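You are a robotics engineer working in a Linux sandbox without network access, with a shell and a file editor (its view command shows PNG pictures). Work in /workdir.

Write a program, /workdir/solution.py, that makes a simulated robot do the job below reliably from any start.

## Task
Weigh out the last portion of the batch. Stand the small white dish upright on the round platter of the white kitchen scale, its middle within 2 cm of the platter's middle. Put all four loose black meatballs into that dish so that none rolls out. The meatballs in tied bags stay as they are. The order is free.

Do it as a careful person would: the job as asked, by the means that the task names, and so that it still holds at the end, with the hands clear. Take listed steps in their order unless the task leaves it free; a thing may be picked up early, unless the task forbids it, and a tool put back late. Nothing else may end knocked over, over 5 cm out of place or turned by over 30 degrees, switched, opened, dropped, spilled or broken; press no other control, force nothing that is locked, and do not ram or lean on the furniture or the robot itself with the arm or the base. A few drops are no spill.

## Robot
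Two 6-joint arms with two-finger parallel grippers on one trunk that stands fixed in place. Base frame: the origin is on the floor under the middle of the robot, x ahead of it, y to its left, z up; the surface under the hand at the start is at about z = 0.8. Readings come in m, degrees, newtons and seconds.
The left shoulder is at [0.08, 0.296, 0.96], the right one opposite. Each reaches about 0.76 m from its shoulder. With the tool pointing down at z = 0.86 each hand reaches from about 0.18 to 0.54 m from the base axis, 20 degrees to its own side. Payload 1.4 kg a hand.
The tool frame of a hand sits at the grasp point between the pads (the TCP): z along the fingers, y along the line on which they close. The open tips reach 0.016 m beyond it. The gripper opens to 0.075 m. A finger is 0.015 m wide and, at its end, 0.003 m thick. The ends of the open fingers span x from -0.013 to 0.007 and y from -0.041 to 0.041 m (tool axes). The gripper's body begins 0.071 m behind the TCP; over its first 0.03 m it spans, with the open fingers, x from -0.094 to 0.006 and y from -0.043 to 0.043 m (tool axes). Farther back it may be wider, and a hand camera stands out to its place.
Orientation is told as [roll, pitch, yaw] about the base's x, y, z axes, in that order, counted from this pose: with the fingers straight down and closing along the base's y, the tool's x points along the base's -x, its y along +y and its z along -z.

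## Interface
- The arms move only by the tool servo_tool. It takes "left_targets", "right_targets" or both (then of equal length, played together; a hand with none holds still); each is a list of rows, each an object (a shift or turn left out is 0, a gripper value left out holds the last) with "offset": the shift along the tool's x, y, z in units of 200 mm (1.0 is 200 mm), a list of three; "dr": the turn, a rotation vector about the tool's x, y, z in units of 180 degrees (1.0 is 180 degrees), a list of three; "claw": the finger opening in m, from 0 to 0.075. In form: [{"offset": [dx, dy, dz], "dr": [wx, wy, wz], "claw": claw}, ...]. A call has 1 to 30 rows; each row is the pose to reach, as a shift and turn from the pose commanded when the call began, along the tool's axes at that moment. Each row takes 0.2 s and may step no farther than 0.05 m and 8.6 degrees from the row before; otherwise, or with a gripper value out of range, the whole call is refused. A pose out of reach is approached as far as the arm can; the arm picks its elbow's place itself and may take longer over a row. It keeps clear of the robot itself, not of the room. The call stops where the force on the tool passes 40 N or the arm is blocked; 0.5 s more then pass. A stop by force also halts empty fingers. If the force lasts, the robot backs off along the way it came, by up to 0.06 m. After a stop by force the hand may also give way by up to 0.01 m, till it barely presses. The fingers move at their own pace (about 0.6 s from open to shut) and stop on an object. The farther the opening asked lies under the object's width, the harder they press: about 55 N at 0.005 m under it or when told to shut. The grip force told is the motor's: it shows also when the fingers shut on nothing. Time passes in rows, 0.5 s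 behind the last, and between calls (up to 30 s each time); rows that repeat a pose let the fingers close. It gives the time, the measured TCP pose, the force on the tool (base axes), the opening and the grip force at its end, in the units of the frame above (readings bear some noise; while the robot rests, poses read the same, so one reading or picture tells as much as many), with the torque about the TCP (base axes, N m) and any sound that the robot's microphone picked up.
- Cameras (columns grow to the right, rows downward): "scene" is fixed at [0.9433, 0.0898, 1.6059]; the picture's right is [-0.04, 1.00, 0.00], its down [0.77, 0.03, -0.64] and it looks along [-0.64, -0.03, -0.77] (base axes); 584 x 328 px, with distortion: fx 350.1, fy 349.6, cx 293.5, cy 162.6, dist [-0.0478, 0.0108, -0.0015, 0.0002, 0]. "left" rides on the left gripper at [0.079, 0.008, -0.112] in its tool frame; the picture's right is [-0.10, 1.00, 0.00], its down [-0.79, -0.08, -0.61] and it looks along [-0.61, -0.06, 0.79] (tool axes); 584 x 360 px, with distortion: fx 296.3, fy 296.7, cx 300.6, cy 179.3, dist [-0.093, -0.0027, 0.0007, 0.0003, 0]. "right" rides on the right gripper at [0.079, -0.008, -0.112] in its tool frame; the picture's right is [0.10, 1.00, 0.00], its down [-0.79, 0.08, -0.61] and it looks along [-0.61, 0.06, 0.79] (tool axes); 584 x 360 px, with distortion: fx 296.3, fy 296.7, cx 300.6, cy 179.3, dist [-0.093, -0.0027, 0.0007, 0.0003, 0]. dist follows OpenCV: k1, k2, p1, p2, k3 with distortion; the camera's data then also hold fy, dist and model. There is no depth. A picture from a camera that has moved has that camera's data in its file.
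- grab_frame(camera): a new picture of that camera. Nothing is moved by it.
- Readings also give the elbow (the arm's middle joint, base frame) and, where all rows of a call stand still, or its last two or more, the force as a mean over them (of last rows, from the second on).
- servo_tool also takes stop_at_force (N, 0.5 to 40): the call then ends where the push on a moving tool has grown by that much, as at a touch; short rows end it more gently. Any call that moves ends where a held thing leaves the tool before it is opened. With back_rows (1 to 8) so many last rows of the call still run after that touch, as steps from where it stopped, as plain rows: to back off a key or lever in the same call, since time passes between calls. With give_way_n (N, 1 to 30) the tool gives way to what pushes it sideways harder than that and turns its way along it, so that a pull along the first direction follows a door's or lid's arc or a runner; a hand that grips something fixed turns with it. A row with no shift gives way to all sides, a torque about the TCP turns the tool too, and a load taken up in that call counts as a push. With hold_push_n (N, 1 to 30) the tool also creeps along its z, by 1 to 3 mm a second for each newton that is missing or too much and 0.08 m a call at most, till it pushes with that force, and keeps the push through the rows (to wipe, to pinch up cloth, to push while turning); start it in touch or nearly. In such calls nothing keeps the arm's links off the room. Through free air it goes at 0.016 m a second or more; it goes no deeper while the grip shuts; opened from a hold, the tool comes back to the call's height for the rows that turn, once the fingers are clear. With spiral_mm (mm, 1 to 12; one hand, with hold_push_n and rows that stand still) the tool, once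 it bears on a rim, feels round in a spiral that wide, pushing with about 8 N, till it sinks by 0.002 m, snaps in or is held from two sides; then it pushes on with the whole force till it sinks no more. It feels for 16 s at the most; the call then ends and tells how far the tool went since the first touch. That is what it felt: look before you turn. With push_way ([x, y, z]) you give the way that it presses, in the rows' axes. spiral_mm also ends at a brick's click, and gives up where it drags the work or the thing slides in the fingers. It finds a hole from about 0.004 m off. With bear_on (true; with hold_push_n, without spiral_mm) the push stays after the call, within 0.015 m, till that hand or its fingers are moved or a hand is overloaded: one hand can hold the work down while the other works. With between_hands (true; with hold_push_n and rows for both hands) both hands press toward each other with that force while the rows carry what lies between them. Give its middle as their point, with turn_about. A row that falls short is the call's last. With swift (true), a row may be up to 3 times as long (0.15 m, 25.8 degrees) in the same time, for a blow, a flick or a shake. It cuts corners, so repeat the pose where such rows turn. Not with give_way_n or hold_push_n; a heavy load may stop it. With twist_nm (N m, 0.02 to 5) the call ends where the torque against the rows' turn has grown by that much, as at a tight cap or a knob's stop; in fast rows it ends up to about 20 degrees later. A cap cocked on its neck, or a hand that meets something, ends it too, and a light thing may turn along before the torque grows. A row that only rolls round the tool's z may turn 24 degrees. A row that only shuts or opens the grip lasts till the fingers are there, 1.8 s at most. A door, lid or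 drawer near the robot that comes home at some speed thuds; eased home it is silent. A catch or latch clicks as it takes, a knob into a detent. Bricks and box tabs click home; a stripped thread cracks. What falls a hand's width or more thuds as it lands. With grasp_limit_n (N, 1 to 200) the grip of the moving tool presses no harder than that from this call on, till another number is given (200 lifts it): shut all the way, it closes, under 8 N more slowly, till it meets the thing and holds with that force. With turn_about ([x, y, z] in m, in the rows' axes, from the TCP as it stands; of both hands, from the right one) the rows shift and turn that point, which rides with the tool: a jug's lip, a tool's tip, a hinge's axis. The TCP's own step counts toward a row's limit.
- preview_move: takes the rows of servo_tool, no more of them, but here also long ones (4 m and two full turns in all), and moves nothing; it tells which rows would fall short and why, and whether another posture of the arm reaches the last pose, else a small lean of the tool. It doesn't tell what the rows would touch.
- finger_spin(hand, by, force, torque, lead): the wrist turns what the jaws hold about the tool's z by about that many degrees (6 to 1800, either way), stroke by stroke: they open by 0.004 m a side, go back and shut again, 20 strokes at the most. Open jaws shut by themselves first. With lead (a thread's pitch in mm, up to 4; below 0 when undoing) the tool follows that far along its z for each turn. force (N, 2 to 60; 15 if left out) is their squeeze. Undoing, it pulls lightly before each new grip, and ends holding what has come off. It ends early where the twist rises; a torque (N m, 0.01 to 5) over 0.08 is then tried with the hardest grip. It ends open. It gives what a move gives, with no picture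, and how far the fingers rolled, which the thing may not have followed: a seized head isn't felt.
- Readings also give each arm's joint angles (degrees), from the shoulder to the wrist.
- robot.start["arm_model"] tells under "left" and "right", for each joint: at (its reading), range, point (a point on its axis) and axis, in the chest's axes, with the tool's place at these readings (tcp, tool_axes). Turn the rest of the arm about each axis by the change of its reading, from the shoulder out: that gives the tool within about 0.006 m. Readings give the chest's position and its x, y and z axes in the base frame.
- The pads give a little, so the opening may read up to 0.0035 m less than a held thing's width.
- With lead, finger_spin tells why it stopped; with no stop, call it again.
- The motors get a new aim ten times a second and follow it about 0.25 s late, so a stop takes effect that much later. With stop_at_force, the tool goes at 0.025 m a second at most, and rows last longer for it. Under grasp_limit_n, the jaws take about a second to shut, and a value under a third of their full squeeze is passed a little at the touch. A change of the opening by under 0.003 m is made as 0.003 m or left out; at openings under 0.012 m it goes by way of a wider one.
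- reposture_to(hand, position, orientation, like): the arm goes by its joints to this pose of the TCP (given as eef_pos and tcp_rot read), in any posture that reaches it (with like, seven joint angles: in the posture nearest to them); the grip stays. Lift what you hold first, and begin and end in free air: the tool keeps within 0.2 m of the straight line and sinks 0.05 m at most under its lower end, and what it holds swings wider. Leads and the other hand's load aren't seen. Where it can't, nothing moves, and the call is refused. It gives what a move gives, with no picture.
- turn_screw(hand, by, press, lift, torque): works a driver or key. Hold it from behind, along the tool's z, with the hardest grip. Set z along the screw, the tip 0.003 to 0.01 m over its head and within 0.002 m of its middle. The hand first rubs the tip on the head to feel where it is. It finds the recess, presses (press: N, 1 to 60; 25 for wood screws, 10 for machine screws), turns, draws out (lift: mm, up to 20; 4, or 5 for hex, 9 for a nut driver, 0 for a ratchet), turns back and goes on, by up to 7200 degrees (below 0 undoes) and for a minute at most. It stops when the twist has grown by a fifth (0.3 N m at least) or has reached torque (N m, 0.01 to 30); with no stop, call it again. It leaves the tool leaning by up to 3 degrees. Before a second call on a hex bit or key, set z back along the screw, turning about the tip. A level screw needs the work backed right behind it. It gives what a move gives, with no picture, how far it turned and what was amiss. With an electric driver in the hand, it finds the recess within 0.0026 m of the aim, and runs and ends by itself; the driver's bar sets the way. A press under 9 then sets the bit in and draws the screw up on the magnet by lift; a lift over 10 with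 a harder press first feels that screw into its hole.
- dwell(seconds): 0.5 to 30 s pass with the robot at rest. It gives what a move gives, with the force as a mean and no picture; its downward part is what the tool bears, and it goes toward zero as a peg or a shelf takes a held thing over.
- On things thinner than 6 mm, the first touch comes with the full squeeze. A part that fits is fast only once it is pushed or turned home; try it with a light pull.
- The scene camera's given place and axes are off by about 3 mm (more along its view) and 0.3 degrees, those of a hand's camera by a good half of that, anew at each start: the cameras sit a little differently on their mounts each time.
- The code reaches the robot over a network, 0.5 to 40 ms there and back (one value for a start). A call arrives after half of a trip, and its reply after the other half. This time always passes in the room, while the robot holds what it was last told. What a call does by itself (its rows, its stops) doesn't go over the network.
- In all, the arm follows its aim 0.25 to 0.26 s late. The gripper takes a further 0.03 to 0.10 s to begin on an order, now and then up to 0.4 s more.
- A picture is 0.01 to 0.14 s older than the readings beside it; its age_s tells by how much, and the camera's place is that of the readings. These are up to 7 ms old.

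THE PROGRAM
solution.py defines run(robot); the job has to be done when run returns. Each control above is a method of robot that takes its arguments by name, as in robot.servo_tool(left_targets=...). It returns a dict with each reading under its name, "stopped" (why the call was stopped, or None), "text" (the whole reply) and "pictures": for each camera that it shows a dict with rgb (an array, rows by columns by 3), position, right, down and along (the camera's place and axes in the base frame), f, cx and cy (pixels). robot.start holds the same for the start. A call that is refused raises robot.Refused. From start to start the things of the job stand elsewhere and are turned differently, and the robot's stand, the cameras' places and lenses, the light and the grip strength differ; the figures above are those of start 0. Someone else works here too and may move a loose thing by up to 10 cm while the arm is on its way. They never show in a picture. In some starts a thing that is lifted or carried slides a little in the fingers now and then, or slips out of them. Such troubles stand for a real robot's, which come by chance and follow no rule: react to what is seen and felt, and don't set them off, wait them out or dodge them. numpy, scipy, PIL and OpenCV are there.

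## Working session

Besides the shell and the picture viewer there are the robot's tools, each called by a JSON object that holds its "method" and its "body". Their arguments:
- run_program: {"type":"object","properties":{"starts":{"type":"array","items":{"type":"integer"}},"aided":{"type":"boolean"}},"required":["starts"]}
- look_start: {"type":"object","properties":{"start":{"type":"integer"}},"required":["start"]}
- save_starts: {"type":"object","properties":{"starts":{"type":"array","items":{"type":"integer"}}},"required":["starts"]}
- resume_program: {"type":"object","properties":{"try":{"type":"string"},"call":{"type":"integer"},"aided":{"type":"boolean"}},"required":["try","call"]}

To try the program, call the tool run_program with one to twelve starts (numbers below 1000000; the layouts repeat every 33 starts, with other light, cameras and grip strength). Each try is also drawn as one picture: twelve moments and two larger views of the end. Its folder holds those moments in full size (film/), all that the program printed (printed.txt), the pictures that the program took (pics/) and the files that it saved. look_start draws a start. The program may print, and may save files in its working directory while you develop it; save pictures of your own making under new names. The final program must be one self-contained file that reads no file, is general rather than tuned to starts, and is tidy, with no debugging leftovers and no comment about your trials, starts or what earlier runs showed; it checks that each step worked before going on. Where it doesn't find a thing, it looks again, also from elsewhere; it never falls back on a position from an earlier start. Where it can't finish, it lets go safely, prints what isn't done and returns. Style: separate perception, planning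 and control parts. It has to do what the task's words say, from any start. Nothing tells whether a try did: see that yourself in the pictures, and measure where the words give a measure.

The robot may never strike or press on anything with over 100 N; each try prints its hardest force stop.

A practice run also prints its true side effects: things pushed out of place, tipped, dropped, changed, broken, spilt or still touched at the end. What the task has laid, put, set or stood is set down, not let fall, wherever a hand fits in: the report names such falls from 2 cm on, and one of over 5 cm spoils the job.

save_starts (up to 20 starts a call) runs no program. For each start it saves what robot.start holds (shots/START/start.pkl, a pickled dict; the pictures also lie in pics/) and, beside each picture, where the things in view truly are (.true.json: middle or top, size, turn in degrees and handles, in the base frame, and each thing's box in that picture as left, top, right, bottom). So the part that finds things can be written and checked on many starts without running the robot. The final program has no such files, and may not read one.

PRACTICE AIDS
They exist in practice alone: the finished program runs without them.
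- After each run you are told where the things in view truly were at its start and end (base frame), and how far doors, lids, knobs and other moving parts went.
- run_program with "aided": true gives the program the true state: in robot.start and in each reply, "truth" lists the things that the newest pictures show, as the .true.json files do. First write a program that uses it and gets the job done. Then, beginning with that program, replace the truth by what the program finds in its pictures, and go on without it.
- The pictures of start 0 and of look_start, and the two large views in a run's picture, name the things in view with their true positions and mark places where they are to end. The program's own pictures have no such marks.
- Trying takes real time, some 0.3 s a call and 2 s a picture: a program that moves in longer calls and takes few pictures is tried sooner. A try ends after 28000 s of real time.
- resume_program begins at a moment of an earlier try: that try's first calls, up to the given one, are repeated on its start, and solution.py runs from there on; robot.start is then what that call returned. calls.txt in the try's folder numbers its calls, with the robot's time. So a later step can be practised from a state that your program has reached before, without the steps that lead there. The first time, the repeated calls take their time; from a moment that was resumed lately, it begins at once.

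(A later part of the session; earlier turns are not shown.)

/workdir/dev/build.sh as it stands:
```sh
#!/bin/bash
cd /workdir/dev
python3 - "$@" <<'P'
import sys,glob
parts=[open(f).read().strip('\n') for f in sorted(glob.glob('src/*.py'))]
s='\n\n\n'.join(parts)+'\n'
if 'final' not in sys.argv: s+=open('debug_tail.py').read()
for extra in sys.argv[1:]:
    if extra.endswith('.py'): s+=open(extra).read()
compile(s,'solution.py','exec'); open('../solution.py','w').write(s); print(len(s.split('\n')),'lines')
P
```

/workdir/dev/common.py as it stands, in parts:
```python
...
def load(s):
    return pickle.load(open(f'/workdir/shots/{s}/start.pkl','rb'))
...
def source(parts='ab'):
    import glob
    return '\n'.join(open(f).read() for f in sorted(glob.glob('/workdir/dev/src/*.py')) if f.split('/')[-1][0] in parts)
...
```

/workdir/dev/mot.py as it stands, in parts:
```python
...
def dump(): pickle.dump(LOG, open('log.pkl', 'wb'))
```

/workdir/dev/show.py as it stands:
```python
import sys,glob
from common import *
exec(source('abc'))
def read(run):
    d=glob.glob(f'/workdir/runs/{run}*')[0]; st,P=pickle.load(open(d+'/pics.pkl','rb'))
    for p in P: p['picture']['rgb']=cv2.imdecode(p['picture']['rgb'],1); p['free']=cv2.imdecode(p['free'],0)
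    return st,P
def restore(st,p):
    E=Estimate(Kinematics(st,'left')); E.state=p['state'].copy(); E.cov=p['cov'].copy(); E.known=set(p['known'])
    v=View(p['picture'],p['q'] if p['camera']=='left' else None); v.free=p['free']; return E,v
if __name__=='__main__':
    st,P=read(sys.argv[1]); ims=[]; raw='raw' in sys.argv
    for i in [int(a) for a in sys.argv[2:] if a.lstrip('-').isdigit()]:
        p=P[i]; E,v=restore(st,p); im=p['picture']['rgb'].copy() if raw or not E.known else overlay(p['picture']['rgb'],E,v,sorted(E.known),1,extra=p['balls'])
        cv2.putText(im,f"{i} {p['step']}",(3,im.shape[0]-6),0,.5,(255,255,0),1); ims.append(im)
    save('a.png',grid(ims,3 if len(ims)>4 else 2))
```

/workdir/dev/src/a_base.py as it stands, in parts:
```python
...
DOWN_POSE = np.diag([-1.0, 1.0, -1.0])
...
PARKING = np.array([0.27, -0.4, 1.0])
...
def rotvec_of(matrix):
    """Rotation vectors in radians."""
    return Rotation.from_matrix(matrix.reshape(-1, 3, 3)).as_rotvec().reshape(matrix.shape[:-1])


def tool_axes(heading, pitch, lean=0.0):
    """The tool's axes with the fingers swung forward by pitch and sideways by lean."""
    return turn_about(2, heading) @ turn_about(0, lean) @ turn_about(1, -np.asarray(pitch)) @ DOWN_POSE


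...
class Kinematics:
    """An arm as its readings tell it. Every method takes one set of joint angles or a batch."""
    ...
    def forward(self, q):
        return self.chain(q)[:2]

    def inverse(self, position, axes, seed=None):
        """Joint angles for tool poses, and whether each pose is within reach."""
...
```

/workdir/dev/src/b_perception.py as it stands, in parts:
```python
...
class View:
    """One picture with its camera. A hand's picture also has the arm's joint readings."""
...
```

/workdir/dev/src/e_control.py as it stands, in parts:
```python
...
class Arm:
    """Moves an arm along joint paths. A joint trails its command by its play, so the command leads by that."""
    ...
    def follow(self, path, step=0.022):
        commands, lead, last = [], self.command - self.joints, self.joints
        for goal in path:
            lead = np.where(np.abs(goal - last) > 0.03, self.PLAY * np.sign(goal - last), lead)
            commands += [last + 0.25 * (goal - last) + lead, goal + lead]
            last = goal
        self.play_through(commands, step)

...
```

View /workdir/view/a.png

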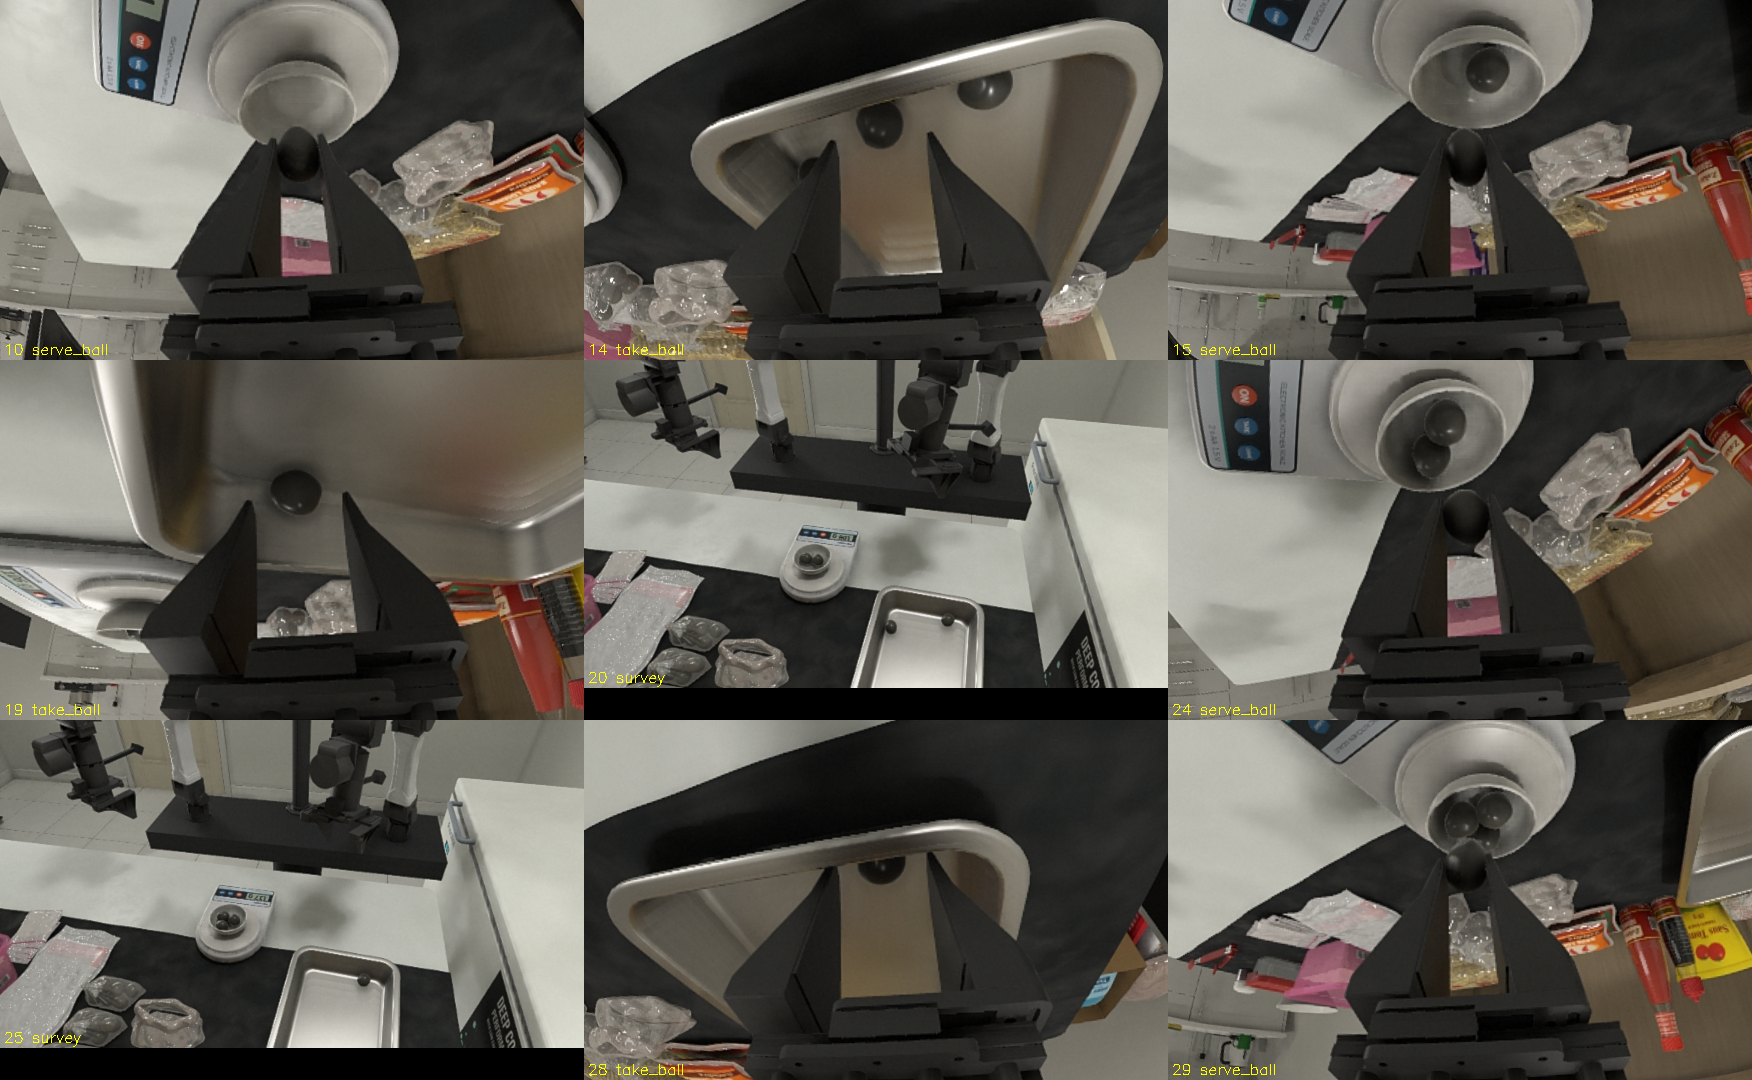

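```bash
cd /workdir/dev && cat > e4.py <<'E'

import pickle
def run(robot):
    K = Kinematics(robot.start, 'left'); rng = np.random.default_rng(1)
    R = Arm(robot, 'right'); R.follow([R.kinematics.inverse(PARKING+[0,0,.02], tool_axes(-25, 0))[0]], 0.03)
    cmd = np.array(robot.start['left_joint angles'])[K.used]; log = []
    def go(q, tag, hold=1, step=0.02):
        nonlocal cmd
        (p0, R0), (p1, R1) = K.forward(cmd), K.forward(q)
        n = int(max(np.linalg.norm(p1 - p0) / step, np.degrees(np.linalg.norm(rotvec_of(R1 @ R0.T))) / 5)) + 1
        qs = np.vstack([np.linspace(cmd, q, n + 1)[1:]] + [q] * hold)
        P, A = K.forward(qs)
        r = robot.servo_tool(left_targets=[{'offset': (s / .2).tolist(), 'dr': (t / np.pi).tolist()} for s, t in zip((P - p0) @ R0, rotvec_of(R0.T @ A))])
        cmd = q
        log.append((tag, q.copy(), {k: v for k, v in r.items() if k != 'pictures'}))
    for base in ([20., 25, 85, 65, 90, 0], [10., 52, 42, 64, 83, -20], [40., 44, 48, 54, 82, -15]):
        base = np.array(base)
        go(base, 'base')
        print(K.forward(base)[0])
        for i in range(36):
            go(base + rng.uniform(-1, 1, 6) * [1.2, 2, 2.5, 2, 1.5, 1.5], 'rand', hold=i % 2)
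            if i % 12 == 5:
                r = robot.dwell(seconds=2); log.append(('dwell', cmd.copy(), {k: v for k, v in r.items() if k != 'pictures'}))
        for s in list(np.linspace(0, 2, 9)) + list(np.linspace(2, -1, 13)[1:]):
            go(base + s * np.array([.4, 1, -1, .7, .5, .6]), 'ramp', hold=0)
    pickle.dump(({k: v for k, v in robot.start.items() if k != 'pictures'}, log), open('exp.pkl', 'wb'))
E
./build.sh final e4.py
```

```text
1210 lines
```

{"method": "run_program", "body": {"starts": [4,6], "aided": true}}

```text
start 4: the program ran to its end; ended at 183 s after 184 calls; force stops 0; side effects: none; picture: runs/007_start4/film.png
truly, at the start (base frame, m): dip dish middle [0.37, 0.173, 0.815], turned -16.0 degrees; scale platter middle [0.465, -0.08, 0.834], turned -90.0 degrees; black meatball middle [0.546, 0.17, 0.814], turned -14.0 degrees; black meatball middle [0.575, 0.115, 0.814], turned -173.0 degrees; black meatball middle [0.539, 0.229, 0.814], turned 145.0 degrees; black meatball middle [0.588, 0.226, 0.815], turned -56.0 degrees; light key middle [0.349, -0.136, 0.828], slid to -0.0 (shut 0.0, open 0.001); tare key middle [0.349, -0.114, 0.828], slid to -0.0 (shut 0.0, open 0.001); power key middle [0.349, -0.092, 0.828], slid to -0.0 (shut 0.0, open 0.001); kitchen scale middle [0.43, -0.08, 0.816], turned -90.0 degrees; zip bag of flour middle [0.543, -0.53, 0.828], turned -76.0 degrees; tied meatball bag middle [0.662, -0.267, 0.839], turned -90.0 degrees; zip bag of flour middle [0.551, -0.536, 0.82], turned -83.0 degrees; zip bag of flour middle [0.559, -0.542, 0.812], turned -93.0 degrees; pack of plastic bags middle [0.669, -0.413, 0.811], turned -92.0 degrees; zip bag of flour middle [0.567, -0.546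, 0.804], turned -86.0 degrees
truly, at the end (base frame, m): dip dish middle [0.37, 0.173, 0.815], turned -16.0 degrees; scale platter middle [0.465, -0.08, 0.834], turned -90.0 degrees; black meatball middle [0.546, 0.17, 0.814], turned -14.0 degrees; black meatball middle [0.575, 0.115, 0.814], turned -173.0 degrees; black meatball middle [0.539, 0.229, 0.814], turned 145.0 degrees; black meatball middle [0.588, 0.226, 0.815], turned -56.0 degrees; kitchen scale middle [0.43, -0.08, 0.816], turned -90.0 degrees; power key middle [0.349, -0.092, 0.828], slid to -0.0 (shut 0.0, open 0.001); tare key middle [0.349, -0.114, 0.828], slid to -0.0 (shut 0.0, open 0.001); light key middle [0.349, -0.136, 0.828], slid to -0.0 (shut 0.0, open 0.001); open plastic bag middle [0.703, -0.13, 0.833]; tied meatball bag middle [0.662, -0.267, 0.839], turned -90.0 degrees; steel tray middle [0.659, 0.18, 0.825], turned -93.0 degrees; zip bag of flour middle [0.543, -0.53, 0.828], turned -76.0 degrees; tied meatball bag middle [0.734, -0.266, 0.835], turned -93.0 degrees; zip bag of flour middle [0.551, -0.536, 0.82], turned -83.0 degrees
truly, parts that move: light key slides from 0 (shut) to 1 (open) mm: -0 at the start, -0 to -0 on the way, -0 at the end; tare key slides from 0 (shut) to 1 (open) mm: -0 at the start, -0 to -0 on the way, -0 at the end; power key slides from 0 (shut) to 1 (open) mm: -0 at the start, -0 to -0 on the way, -0 at the end
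[0.39770839 0.17696704 0.9284938 ]
[0.57954219 0.20286431 0.92630306]
[ 0.47325512 -0.06237808  0.97820117]

start 6: the program ran to its end; ended at 175 s after 184 calls; force stops 0; side effects: none; picture: runs/007_start6/film.png
truly, at the start (base frame, m): dip dish middle [0.47, 0.114, 0.815], turned 171.0 degrees; scale platter middle [0.515, -0.08, 0.834], turned -90.0 degrees; black meatball middle [0.596, 0.17, 0.814], turned -14.0 degrees; black meatball middle [0.625, 0.115, 0.814], turned -173.0 degrees; black meatball middle [0.589, 0.229, 0.814], turned 145.0 degrees; black meatball middle [0.638, 0.226, 0.815], turned -56.0 degrees; power key middle [0.399, -0.092, 0.828], slid to -0.0 (shut 0.0, open 0.001); tare key middle [0.399, -0.114, 0.828], slid to -0.0 (shut 0.0, open 0.001); light key middle [0.399, -0.136, 0.828], slid to -0.0 (shut 0.0, open 0.001); kitchen scale middle [0.48, -0.08, 0.816], turned -90.0 degrees; steel tray middle [0.709, 0.18, 0.825], turned -93.0 degrees
truly, at the end (base frame, m): dip dish middle [0.47, 0.114, 0.815], turned 171.0 degrees; scale platter middle [0.515, -0.08, 0.834], turned -90.0 degrees; black meatball middle [0.596, 0.17, 0.814], turned -14.0 degrees; black meatball middle [0.625, 0.115, 0.814], turned -173.0 degrees; black meatball middle [0.589, 0.229, 0.814], turned 145.0 degrees; black meatball middle [0.638, 0.226, 0.815], turned -56.0 degrees; kitchen scale middle [0.48, -0.08, 0.816], turned -90.0 degrees; power key middle [0.399, -0.092, 0.828], slid to -0.0 (shut 0.0, open 0.001); tare key middle [0.399, -0.114, 0.828], slid to -0.0 (shut 0.0, open 0.001); light key middle [0.399, -0.136, 0.828], slid to -0.0 (shut 0.0, open 0.001); open plastic bag middle [0.753, -0.13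, 0.833]; tied meatball bag middle [0.712, -0.267, 0.839], turned -90.0 degrees; steel tray middle [0.709, 0.18, 0.825], turned -93.0 degrees; zip bag of flour middle [0.593, -0.53, 0.828], turned -76.0 degrees; tied meatball bag middle [0.784, -0.266, 0.835], turned -93.0 degrees; zip bag of flour middle [0.601, -0.536, 0.82], turned -83.0 degrees
truly, parts that move: power key slides from 0 (shut) to 1 (open) mm: -0 at the start, -0 to -0 on the way, -0 at the end; tare key slides from 0 (shut) to 1 (open) mm: -0 at the start, -0 to -0 on the way, -0 at the end; light key slides from 0 (shut) to 1 (open) mm: -0 at the start, -0 to -0 on the way, -0 at the end
[0.39783612 0.17688749 0.92858842]
[0.57969329 0.20274512 0.92641573]
[ 0.47334664 -0.06247958  0.97830762]
```

```bash
cd /workdir/dev && cat > an4.py <<'E'
from common import *
exec(source('a'))
import matplotlib; matplotlib.use('Agg'); import matplotlib.pyplot as plt
E
python3 -c "import matplotlib" ; cat > an4.py <<'E'
from common import *
exec(source('a'))
np.set_printoptions(precision=2,suppress=True,linewidth=200)
for s in (4,):
    st,log=pickle.load(open(f'/workdir/runs/007_start{s}/exp.pkl','rb')); K=Kinematics(st,'left')
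    print(log[3][2]['left_joint angles'],log[3][2]['left_eef_pos'],log[3][2]['left_tcp_rot'],log[3][2]['left_elbow'])
    pc=np.array(st['left_joint angles'])[K.used]; pq=pc
    for tag,c,r in log[61:122]:
        q=np.array(r['left_joint angles'])[K.used]
        print(tag[:4], '%.1f'%r['time'], 'dc',c-pc,'e',c-q,'tip',(K.forward(q)[0]-K.forward(c)[0])*1e3,'fk',(K.forward(q)[0]-r['left_eef_pos'])*1e3); pc=c; pq=q
E
python3 an4.py
```

```text
[19.8, 25.7, 0.0, 84.4, 64.7, 89.1, -0.2] [0.4009, 0.1748, 0.9266] [-0.9, -5.2, -20.0] [0.1869, 0.255, 1.1981]
base 63.9 dc [  3.   50.4 -51.7 -21.2  -7.3 -26.8] e [-0.1  0.6 -0.2 -0.5 -0.5 -0.4] tip [-2.45  0.69  3.77] fk [-0.21  0.05 -0.03]
rand 64.6 dc [-1.12 -1.25  0.87  0.28 -1.02  1.36] e [-0.12 -0.25 -0.73  0.58 -0.22  0.26] tip [-0.17 -0.23 -5.54] fk [-0.3  -0.21 -0.78]
rand 65.5 dc [ 0.29  1.29 -2.65  0.59  0.35 -2.45] e [ 0.07  0.44 -0.28  0.17  0.03 -0.3 ] tip [-0.05  0.37  2.62] fk [-0.17 -0.11  0.09]
rand 66.5 dc [-0.26 -1.34  0.24 -0.72  0.52  2.47] e [-0.09 -0.8  -0.14 -0.25  0.25  0.47] tip [-1.82 -0.96 -8.14] fk [-0.27 -0.71 -0.11]
rand 67.8 dc [ 2.18  2.49  2.4   1.23  1.46 -2.8 ] e [ 0.19  0.69 -0.74  0.48  0.22 -0.13] tip [0.07 1.   2.56] fk [-0.27  0.05 -0.39]
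rand 68.8 dc [-2.01 -1.75 -2.89 -0.98 -2.04  0.73] e [-0.02 -1.16  0.57 -0.4  -0.12  0.29] tip [-0.13  0.43 -7.78] fk [-0.03  0.28 -0.52]
rand 69.7 dc [ 0.41 -1.05  3.24  0.2   1.04 -0.69] e [ 0.19 -0.91  0.3   0.4   0.32  0.  ] tip [ 2.37  0.45 -6.03] fk [ 0.27 -0.49  0.53]
dwel 72.3 dc [0. 0. 0. 0. 0. 0.] e [ 0.19 -0.91  0.3   0.4   0.32  0.  ] tip [ 2.37  0.45 -6.03] fk [0.27 0.21 0.63]
rand 73.1 dc [ 0.34  2.35 -2.92 -1.06 -1.76  0.14] e [ 0.23 -0.26  1.48 -1.16 -0.34  0.15] tip [0.57 3.2  4.35] fk [-0.3  -0.34  0.14]
rand 74.2 dc [-0.51 -1.08  1.53  2.    0.89 -0.18] e [ 0.02 -0.64  0.52 -0.16  0.05  0.06] tip [ 0.74 -0.04 -3.1 ] fk [-0.04 -0.23 -0.3 ]
rand 75.1 dc [ 1.46 -1.41 -1.85  0.31  1.31  0.95] e [ 0.18 -1.25 -0.04 -0.15  0.26  0.41] tip [ -0.68   1.37 -11.41] fk [-0.28  0.01 -0.73]
rand 76.2 dc [-1.67  1.3   1.23 -0.35 -1.   -0.77] e [-0.08  0.15  1.1  -0.4  -0.24 -0.15] tip [ 1.88 -0.47  6.64] fk [-0.12 -0.04 -0.24]
rand 77.2 dc [ 1.91  0.94 -1.11 -3.05  0.14  0.03] e [ 0.22  0.79 -0.12 -0.35 -0.   -0.02] tip [-1.05  2.35  6.14] fk [0.15 0.24 0.3 ]
rand 78.1 dc [-0.71 -0.02 -0.42  2.78  0.96  2.47] e [-0.28  0.27  0.36 -0.27  0.26  0.55] tip [-0.27 -2.99  4.04] fk [ 0.04 -0.4  -0.24]
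rand 79.0 dc [ 0.09  0.31  0.66 -3.13 -2.16  0.15] e [-0.19  0.67 -1.08  0.5  -0.3   0.39] tip [-1.21 -0.43  0.73] fk [ 0.03 -0.17 -0.37]
rand 80.1 dc [-0.06  1.02  0.93  2.93 -0.   -2.39] e [-0.15  0.69  0.25  0.22 -0.2  -0.3 ] tip [ 1.98 -1.38  7.5 ] fk [-0.36  0.16 -0.11]
rand 80.9 dc [-0.88 -1.59  1.04 -1.02  1.08  1.23] e [-0.13 -0.6  -0.11 -0.    0.17  0.33] tip [-1.   -1.36 -5.87] fk [-0.36 -0.27 -0.53]
rand 81.8 dc [ 1.65 -0.37  1.4  -1.77 -0.12 -0.05] e [ 0.32 -0.37  0.09 -0.08  0.16  0.18] tip [ 0.31  2.62 -2.86] fk [ 0.09 -0.06  0.1 ]
rand 82.5 dc [-0.83 -0.83 -2.19  3.56  0.79  0.07] e [-0.11 -0.9  -0.5   0.09  0.45  0.25] tip [ -2.09  -1.79 -10.38] fk [0.12 0.31 0.05]
rand 83.7 dc [-1.33 -0.79 -0.94 -3.24  1.   -1.75] e [-0.14 -0.79 -0.34 -0.05  0.35 -0.29] tip [-1.93 -2.31 -9.14] fk [-0.24 -0.47 -0.1 ]
dwel 86.2 dc [0. 0. 0. 0. 0. 0.] e [-0.14 -0.79 -0.34 -0.05  0.35 -0.29] tip [-1.93 -2.31 -9.14] fk [-0.34 -0.47 -0.5 ]
rand 87.2 dc [ 0.72  0.02  2.14 -0.37 -2.75  0.23] e [ 0.08 -0.27  0.4  -0.21 -0.49 -0.06] tip [ 0.71  2.04 -0.52] fk [-0.29 -0.37 -0.68]
rand 88.4 dc [-0.23  2.07  0.83  0.88  0.64  2.23] e [ 0.05  0.61  0.53 -0.23  0.25  0.37] tip [ 1.39 -0.21  7.95] fk [-0.02 -0.21  0.34]
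rand 89.3 dc [ 1.14 -1.8   0.    2.26 -0.32 -0.59] e [ 0.29 -0.79 -0.17  0.23  0.03 -0.02] tip [ 0.39  2.49 -7.58] fk [-0.01 -0.17 -0.34]
rand 90.3 dc [-1.32  0.47 -1.56 -1.24  0.9  -0.26] e [-0.13 -0.33 -0.73  0.19  0.24 -0.18] tip [-2.2  -1.66 -6.54] fk [-0.4   0.11 -0.35]
rand 91.0 dc [ 0.04  2.14 -1.08  1.56  0.11 -0.71] e [-0.09  1.21 -0.81  0.45  0.15 -0.19] tip [-0.42 -1.32  6.9 ] fk [-0.44  0.13 -0.29]
rand 92.0 dc [-0.09 -1.17  0.49 -1.16 -0.05 -0.8 ] e [-0.08  0.24 -0.42  0.09  0.2  -0.29] tip [-1.23 -1.35  0.03] fk [0.11 0.3  0.19]
rand 92.7 dc [ 1.58 -1.73  2.26  0.76  1.28  1.88] e [ 0.3  -0.29 -0.66  0.45  0.27  0.19] tip [-0.11  2.11 -5.58] fk [-0.36 -0.3  -0.81]
rand 93.7 dc [-1.61  1.56 -1.94 -0.72 -1.63  0.03] e [-0.21  0.87 -0.8  -0.07 -0.46  0.23] tip [-2.56 -0.06  3.36] fk [ 0.09 -0.11  0.06]
rand 94.4 dc [ 0.1  -0.35  0.52 -0.82 -0.78  0.87] e [-0.11  0.61 -0.58 -0.09 -0.33  0.5 ] tip [-1.83  0.61  2.23] fk [-0.27 -0.07 -0.81]
rand 95.6 dc [ 1.17  1.92 -0.93  2.07  2.07  0.04] e [ 0.46  1.23 -1.21  0.78  0.54  0.54] tip [0.6  2.95 5.25] fk [-0.08  0.05  0.14]
rand 96.3 dc [-1.19 -1.42  0.14 -1.32 -1.69 -2.64] e [-0.03 -0.19 -1.17  0.16 -0.15 -0.3 ] tip [-3.52  0.56 -7.69] fk [-0.    0.44 -0.8 ]
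rand 97.2 dc [ 0.67  0.65 -0.01  1.49  0.47  0.6 ] e [ 0.34  0.46 -0.88  0.35  0.22  0.3 ] tip [-0.69  2.87 -0.19] fk [0.12 0.05 0.59]
dwel 99.8 dc [0. 0. 0. 0. 0. 0.] e [ 0.34  0.46 -0.88  0.35  0.22  0.3 ] tip [-0.69  2.87 -0.19] fk [0.12 0.15 0.49]
rand 100.5 dc [ 0.81 -0.69 -0.55 -2.8   1.62  1.99] e [ 0.15 -0.03 -1.43  0.65  0.24  0.39] tip [-1.83  1.37 -7.29] fk [ 0.2  -0.35 -0.26]
rand 101.5 dc [-0.4  -0.75  2.19 -0.28 -1.88 -1.26] e [-0.05 -0.38 -0.54  0.47 -0.33 -0.37] tip [-0.2   0.29 -5.9 ] fk [ 0.15 -0.42 -0.1 ]
rand 102.2 dc [-0.59  0.29  1.31 -0.19  0.88 -1.51] e [-0.14  0.   -0.53  0.58  0.34 -0.18] tip [ 0.05 -2.43 -2.21] fk [-0.04 -0.72 -0.37]
rand 103.2 dc [-0.74 -0.56  0.09  2.22  0.76  0.03] e [-0.18 -0.36 -0.94  0.81  0.2  -0.05] tip [-0.64 -2.18 -7.33] fk [ 0.13 -0.22 -0.24]
rand 104.1 dc [ 1.42  0.92 -2.88 -0.07 -1.68  1.39] e [ 0.24 -0.14 -0.22 -0.27 -0.38  0.44] tip [-1.1   3.83 -2.64] fk [-0.24  0.32 -0.41]
rand 105.0 dc [-1.01 -0.19  0.58 -2.2  -0.1  -0.28] e [-0.17 -0.13 -0.03 -0.17 -0.27  0.26] tip [-0.91 -0.5  -1.58] fk [ 0.01  0.23 -0.19]
ramp 105.8 dc [ 0.57  0.43 -0.17  1.37  0.67  0.24] e [ 0.2  0.3 -0.2  0.2  0.3  0.3] tip [0.61 1.1  1.83] fk [-0.45  0.26 -0.47]
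ramp 106.6 dc [ 0.1   0.25 -0.25  0.17  0.12  0.15] e [ 0.2   0.35  0.05 -0.12  0.22  0.25] tip [0.17 1.36 3.28] fk [ 0.33  0.38 -0.3 ]
ramp 107.4 dc [ 0.1   0.25 -0.25  0.17  0.12  0.15] e [ 0.3   0.7  -0.9   0.55  0.35  0.3 ] tip [0.07 1.98 2.03] fk [-0.06  0.26 -0.73]
ramp 108.1 dc [ 0.1   0.25 -0.25  0.18  0.12  0.15] e [ 0.2   0.65 -0.35 -0.07  0.38  0.45] tip [-0.78  1.23  3.91] fk [-0.11 -0.43  0.37]
ramp 108.9 dc [ 0.1   0.25 -0.25  0.17  0.12  0.15] e [ 0.3  1.  -0.8  0.3  0.5  0.6] tip [-0.37  1.83  5.01] fk [ 0.1  -0.07  0.29]
ramp 109.6 dc [ 0.1   0.25 -0.25  0.17  0.12  0.15] e [ 0.3   0.75 -0.25 -0.12  0.33  0.45] tip [-0.37  2.24  5.27] fk [ 0.2   0.1  -0.22]
ramp 110.4 dc [ 0.1   0.25 -0.25  0.17  0.12  0.15] e [ 0.3   1.1  -0.6   0.25  0.45  0.6 ] tip [0.21 1.88 6.89] fk [ 0.18 -0.1   0.32]
ramp 111.1 dc [ 0.1   0.25 -0.25  0.17  0.12  0.15] e [ 0.3   1.35 -1.15  0.62  0.38  0.35] tip [0.03 1.95 6.57] fk [-0.03 -0.17 -0.49]
ramp 111.8 dc [ 0.1   0.25 -0.25  0.18  0.12  0.15] e [ 0.3  1.8 -2.   1.2  0.5  0.5] tip [-0.19  1.73  6.64] fk [-0.36 -0.32 -0.2 ]
ramp 112.6 dc [-0.1  -0.25  0.25 -0.18 -0.12 -0.15] e [ 0.3   1.25 -1.35  0.82  0.38  0.35] tip [0.11 1.94 4.81] fk [ 0.26  0.22 -0.35]
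ramp 113.3 dc [-0.1  -0.25  0.25 -0.17 -0.12 -0.15] e [ 0.2   0.9  -0.9   0.35  0.25  0.2 ] tip [-0.72  1.41  3.63] fk [-0.16  0.13 -0.65]
ramp 114.1 dc [-0.1  -0.25  0.25 -0.17 -0.12 -0.15] e [ 0.1   0.75 -0.85  0.67  0.22  0.05] tip [0.46 0.22 2.83] fk [ 0.03 -0.52  0.04]
ramp 114.8 dc [-0.1  -0.25  0.25 -0.17 -0.12 -0.15] e [ 0.1  0.4 -0.4  0.3  0.1 -0.1] tip [0.22 0.53 1.73] fk [ 0.09 -0.28  0.22]
ramp 115.6 dc [-0.1  -0.25  0.25 -0.17 -0.12 -0.15] e [ 0.1   0.05  0.05 -0.07 -0.03 -0.25] tip [-0.02  0.83  0.63] fk [ 0.25 -0.23  0.4 ]
ramp 116.3 dc [-0.1  -0.25  0.25 -0.18 -0.12 -0.15] e [ 0.    0.1  -0.7   0.45 -0.15  0.  ] tip [-0.38  0.51 -2.38] fk [-0.41  0.29 -0.84]
ramp 117.1 dc [-0.1  -0.25  0.25 -0.17 -0.12 -0.15] e [-0.1  -0.25 -0.15  0.08 -0.28 -0.15] tip [-0.44 -0.15 -2.96] fk [ 0.02 -0.03 -0.14]
ramp 117.8 dc [-0.1  -0.25  0.25 -0.17 -0.12 -0.15] e [-0.1 -0.3 -0.3  0.2 -0.3 -0.3] tip [-0.51 -0.18 -4.08] fk [-0.16  0.09  0.22]
ramp 118.5 dc [-0.1  -0.25  0.25 -0.17 -0.12 -0.15] e [-0.1  -0.55 -0.05  0.03 -0.12 -0.15] tip [-0.56 -0.58 -5.13] fk [-0.14  0.23  0.05]
ramp 119.3 dc [-0.1  -0.25  0.25 -0.18 -0.12 -0.15] e [-0.1  -0.9   0.4  -0.35 -0.25 -0.2 ] tip [-0.73 -0.22 -6.23] fk [-0.03  0.24 -0.07]
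ramp 120.0 dc [-0.1  -0.25  0.25 -0.17 -0.12 -0.15] e [-0.1  -0.65 -0.35  0.27 -0.38 -0.05] tip [-0.43  0.21 -7.39] fk [-0.07  0.21  0.05]
ramp 120.8 dc [-0.1  -0.25  0.25 -0.18 -0.12 -0.15] e [-0.2 -1.   0.  -0.1 -0.5 -0.2] tip [-1.14 -0.34 -9.01] fk [-0.31 -0.19 -0.49]Traceback (most recent call last):
  File "<string>", line 1, in <module>
    import matplotlib
ModuleNotFoundError: No module named 'matplotlib'
```

```bash
cd /workdir/dev && cat > an4.py <<'E'
from common import *
from scipy.optimize import least_squares
exec(source('a'))
np.set_printoptions(precision=2,suppress=True,linewidth=200)
for s in (4,6):
    st,log=pickle.load(open(f'/workdir/runs/007_start{s}/exp.pkl','rb')); K=Kinematics(st,'left')
    C=np.array([l[1] for l in log]); Q=np.array([np.array(l[2]['left_joint angles'])[K.used] for l in log]); P=np.array([l[2]['left_eef_pos'] for l in log])
    A=K.forward(Q)[1]
    def sim(play,sl):
        q=C[sl][0]-play*np.sign(C[sl][0]-(C[sl.start-1] if sl.start else np.array(st['left_joint angles'])[K.used])); out=[]
        for c in C[sl]:
            q=np.clip(q,c-play,c+play); out.append(q)
        return np.array(out)
    for k in range(3):
        sl=slice(61*k,61*k+61)
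        def res(x):
            p,a=K.forward(sim(x[:6],sl)); 
            return np.hstack([(P[sl]-p)*1e3-x[6:9], 2*(np.degrees(rotvec_of(A[sl]@np.swapaxes(a,1,2)))-x[9:12])])
        r=least_squares(lambda x:res(x).ravel(),[.15,.7,.4,.2,.25,.3]+[0]*6)
        print(s,k,'play',r.x[:6],'off',r.x[6:],'rms',res(r.x).std(0)/[1,1,1,2,2,2],'max',abs(res(r.x)).max(0)/[1,1,1,2,2,2])
        if k==1: print(res(r.x)[:,2])
E
python3 an4.py
```

```text
4 0 play [0.19 0.77 0.4  0.15 0.28 0.26] off [-0.27  0.19 -0.51 -0.01  0.19 -0.02] rms [0.68 0.53 0.81 0.14 0.14 0.14] max [2.11 1.17 2.25 0.33 0.34 0.32]
4 1 play [0.18 0.8  0.37 0.08 0.26 0.26] off [-0.3   0.84 -0.42  0.02  0.06 -0.04] rms [0.82 0.68 2.06 0.15 0.29 0.14] max [2.07 2.13 7.21 0.35 0.81 0.34]
[-0.83 -2.28 -2.31 -2.02 -5.51  2.35 -1.13 -1.23 -0.48 -1.88 -1.35  1.05  1.11 -0.37 -7.21 -0.94  0.19  2.68 -1.2   0.74  1.14  5.65 -1.07 -1.81 -0.85  2.38  3.    0.62 -1.02 -0.88  0.32  0.36  0.54
  0.64  1.4  -0.12  1.22 -1.66 -0.96 -1.38 -0.87 -0.5  -2.08 -1.3  -0.12  0.65  1.73  2.21  1.99  1.38  1.43  0.96  1.91  2.85  3.29  2.85  1.37  0.49 -0.49 -1.77 -2.85]
4 2 play [0.18 0.84 0.32 0.18 0.25 0.28] off [-0.11  1.3  -1.09  0.13  0.1   0.02] rms [0.84 0.72 2.2  0.2  0.27 0.13] max [2.05 1.88 5.64 0.54 0.82 0.38]
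6 0 play [0.18 0.81 0.43 0.2  0.24 0.28] off [-0.27  0.77 -1.15  0.09  0.22  0.04] rms [0.75 0.5  0.85 0.15 0.19 0.13] max [2.41 1.08 2.55 0.33 0.54 0.29]
6 1 play [0.18 0.72 0.21 0.16 0.25 0.25] off [ 0.11  1.35 -0.35  0.07  0.01  0.05] rms [0.91 0.76 1.84 0.14 0.26 0.13] max [2.41 1.73 4.38 0.32 0.61 0.33]
[-1.04 -0.27 -0.98  0.09  1.45  1.71 -2.08 -2.08 -0.07 -0.51 -1.95 -3.05 -0.99 -1.63 -2.11  2.93 -2.05  0.47 -2.06  2.18  2.28  3.18  1.81  0.03  1.31  0.24 -1.33 -2.23 -4.12 -0.97 -0.11 -0.24 -0.59
 -0.69  1.92 -0.02 -0.99 -1.82  3.06  3.63 -0.92 -0.94 -0.04 -0.56 -0.47  1.21 -0.21 -1.33 -0.15 -0.05  1.34  4.38  2.63  1.67  3.21  3.23 -1.14  1.18 -0.8  -1.98 -2.55]
6 2 play [0.16 0.74 0.22 0.26 0.25 0.27] off [ 0.09  1.89 -1.95  0.22  0.22  0.04] rms [0.83 0.68 1.67 0.19 0.21 0.16] max [2.31 1.68 5.47 0.43 0.67 0.42]
```

```bash
cd /workdir/dev && cat > an5.py <<'E'
from show import *
np.set_printoptions(precision=2,suppress=True,linewidth=200)
st,P=read('006'); K=Kinematics(st,'left'); R0=None
for i,p in enumerate(P):
    if p['camera']!='left': continue
    v=View(p['picture']); t,A=K.forward(p['q']); R=A.T@v.axes
    R0=R if R0 is None else R0
    print(i,(v.position-t)@A*1e3,np.degrees(rotvec_of(R@R0.T)),p['picture'].get('age_s'))
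st,log=pickle.load(open(f'/workdir/runs/007_start4/exp.pkl','rb'))
for tag,c,r in log[100:122]:
    q=np.array(r['left_joint angles'])[K.used]; A=K.forward(q)[1]
    B=Rotation.from_euler('xyz',r['left_tcp_rot'],degrees=True).as_matrix()@DOWN_POSE
    print(tag,q,np.degrees(rotvec_of(A.T@B)),np.degrees(rotvec_of(K.forward(c)[1].T@B)),r['left_elbow'],r['left_contact_force'],r['left_eef_pos'])
E
python3 an5.py
```

```text
1 [  79.2     8.45 -112.56] [0. 0. 0.] 0.1
2 [  79.64    8.13 -112.71] [-0.13  0.02  0.04] 0.095
3 [  79.73    8.01 -112.72] [-0.09  0.06 -0.05] 0.097
4 [  79.78    8.3  -112.62] [-0.12  0.08 -0.08] 0.102
5 [  79.28    7.45 -113.07] [-0.11  0.12  0.02] 0.083
7 [  79.42    7.67 -113.  ] [-0.1   0.03  0.03] 0.086
8 [  79.4     8.21 -113.13] [-0.04  0.07  0.07] 0.074
9 [  79.13    8.   -113.57] [-0.05 -0.09  0.1 ] 0.098
10 [  79.05    8.05 -113.39] [-0.1  -0.03  0.04] 0.091
12 [  79.49    7.64 -113.23] [-0.07 -0.01 -0.  ] 0.084
13 [  78.96    7.78 -113.41] [-0.1  -0.14  0.05] 0.097
14 [  79.29    8.42 -113.12] [-0.07  0.06  0.01] 0.093
15 [  79.      8.24 -113.42] [-0.04 -0.02 -0.05] 0.095
17 [  79.65    7.81 -113.18] [-0.06  0.    0.04] 0.081
18 [  80.18    7.09 -112.76] [ 0.05  0.09 -0.12] 0.106
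19 [  79.21    7.58 -112.88] [-0.07  0.03  0.02] 0.089
21 [  79.56    7.79 -113.07] [-0.08  0.14 -0.02] 0.098
22 [  78.5     7.62 -113.13] [-0.09  0.01  0.12] 0.074
23 [  79.29    7.23 -112.91] [-0.03  0.06 -0.  ] 0.088
24 [  79.44    8.21 -113.09] [-0.07  0.01  0.05] 0.094
26 [  79.13    7.97 -112.86] [-0.03  0.    0.06] 0.089
27 [  79.43    8.49 -112.59] [-0.06  0.1  -0.01] 0.075
28 [  79.28    8.42 -112.97] [-0.02 -0.02 -0.06] 0.094
29 [  78.99    7.81 -113.  ] [-0.07 -0.04  0.03] 0.075
rand [  9.6  51.7  42.2  62.8  82.6 -20.5] [ 0.05  0.02 -0.  ] [-0.02  0.43  0.37] [0.2839, 0.2621, 1.124] [1.6, -0.7, 0.0] [0.5846, 0.2047, 0.9293]
ramp [  9.8  51.7  42.2  63.8  82.7 -20.3] [ 0.07 -0.13  0.08] [ 0.17 -0.51  0.23] [0.2839, 0.2612, 1.1241] [2.1, -0.5, 1.3] [0.5806, 0.2037, 0.9286]
ramp [  9.9  51.9  41.7  64.3  82.9 -20.1] [0.07 0.02 0.03] [ 0.11 -0.31  0.13] [0.284, 0.261, 1.1228] [8.4, -1.2, 2.5] [0.5792, 0.2032, 0.9288]
ramp [  9.9  51.8  42.4  63.8  82.9 -20. ] [-0.   -0.07  0.05] [ 0.09 -0.51  0.12] [0.284, 0.261, 1.1228] [1.8, 0.9, 1.6] [0.5793, 0.2033, 0.9269]
ramp [ 10.1  52.1  41.6  64.6  83.  -20. ] [-0.05  0.01  0.01] [ 0.15 -0.32  0.3 ] [0.285, 0.26, 1.1221] [-6.9, 2.0, -2.5] [0.5783, 0.2026, 0.9266]
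ramp [ 10.1  52.   41.8  64.4  83.  -20. ] [-0.01  0.11 -0.  ] [ 0.17 -0.52  0.38] [0.285, 0.26, 1.1221] [-2.9, 0.4, -0.5] [0.5783, 0.2022, 0.9267]
ramp [ 10.2  52.5  41.   65.   83.3 -19.7] [ 0.01  0.03 -0.03] [ 0.08 -0.42  0.18] [0.2861, 0.2591, 1.1209] [-6.0, 1.4, -0.5] [0.578, 0.2018, 0.9264]
ramp [ 10.3  52.4  41.1  64.8  83.3 -19.7] [ 0.08  0.12 -0.06] [ 0.14 -0.72  0.35] [0.2861, 0.2591, 1.1209] [-3.9, 1.1, 0.3] [0.5784, 0.201, 0.9264]
ramp [ 10.4  52.4  41.4  64.6  83.5 -19.3] [-0.02 -0.03 -0.01] [-0.04 -0.92  0.15] [0.2852, 0.2591, 1.1211] [-8.1, 2.8, -0.9] [0.5782, 0.2005, 0.9258]
ramp [ 10.5  52.2  42.   64.2  83.5 -19.3] [-0.02 -0.03 -0.01] [ 0.02 -1.13  0.32] [0.2849, 0.258, 1.1219] [0.2, 0.0, 1.3] [0.5781, 0.1998, 0.9245]
ramp [ 10.4  52.5  41.6  64.4  83.5 -19.3] [ 0.05 -0.02 -0.  ] [ 0.06 -0.82  0.15] [0.2859, 0.2581, 1.121] [-4.8, 1.3, -1.4] [0.578, 0.2001, 0.9239]
ramp [ 10.4  52.6  41.4  64.7  83.5 -19.3] [-0.02 -0.11  0.02] [ 0.03 -0.52  0.08] [0.2859, 0.258, 1.1199] [-6.7, 1.2, -2.3] [0.5778, 0.2003, 0.9241]
ramp [ 10.4  52.5  41.6  64.2  83.4 -19.3] [ 0.02 -0.   -0.03] [ 0.01 -0.61 -0.01] [0.2861, 0.2591, 1.1211] [4.3, -0.7, 1.5] [0.579, 0.2004, 0.9237]
ramp [ 10.3  52.6  41.4  64.4  83.4 -19.3] [0.03 0.1  0.08] [-0.02 -0.21 -0.08] [0.286, 0.2591, 1.12] [-2.2, 0.7, -1.6] [0.5789, 0.2011, 0.9235]
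ramp [ 10.2  52.7  41.2  64.6  83.4 -19.3] [0.09 0.11 0.09] [ 0.02  0.09 -0.25] [0.286, 0.2591, 1.12] [-10.2, 2.3, -2.6] [0.5787, 0.202, 0.9233]
ramp [ 10.2  52.4  42.2  63.9  83.4 -19.7] [-0.05 -0.1   0.06] [-0.15  0.09  0.04] [0.2849, 0.2591, 1.1208] [3.3, -0.7, -0.2] [0.5792, 0.2018, 0.9226]
ramp [ 10.2  52.5  41.9  64.1  83.4 -19.7] [ 0.01  0.   -0.03] [-0.1   0.4  -0.13] [0.286, 0.2589, 1.1208] [-3.1, 0.0, -1.0] [0.5789, 0.2021, 0.9224]
ramp [ 10.1  52.3  42.3  63.8  83.3 -19.7] [0.08 0.03 0.05] [-0.02  0.5  -0.21] [0.2849, 0.2599, 1.1211] [-4.8, 0.0, -1.5] [0.5792, 0.2026, 0.922]
ramp [ 10.   52.3  42.3  63.8  83.  -20. ] [-0.04  0.02  0.11] [ 0.07  0.6  -0.01] [0.2849, 0.2599, 1.1211] [0.1, -0.7, -0.2] [0.5793, 0.2027, 0.9222]
ramp [  9.9  52.4  42.1  64.   83.  -20.1] [ 0.02 -0.07  0.03] [ 0.12  0.8  -0.19] [0.2861, 0.2599, 1.1209] [-7.7, 1.4, -3.8] [0.5792, 0.2037, 0.9223]
ramp [  9.8  51.9  43.1  63.2  83.  -20.4] [-0.02 -0.    0.05] [-0.08  0.8   0.01] [0.2839, 0.2609, 1.1231] [-3.0, -1.3, -3.1] [0.5797, 0.2048, 0.9221]
ramp [  9.8  52.   43.   63.4  83.  -20.4] [-0.03 -0.09 -0.01] [-0.04  1.11 -0.17] [0.285, 0.261, 1.1229] [0.1, -0.8, -1.4] [0.5794, 0.2053, 0.9221]
```

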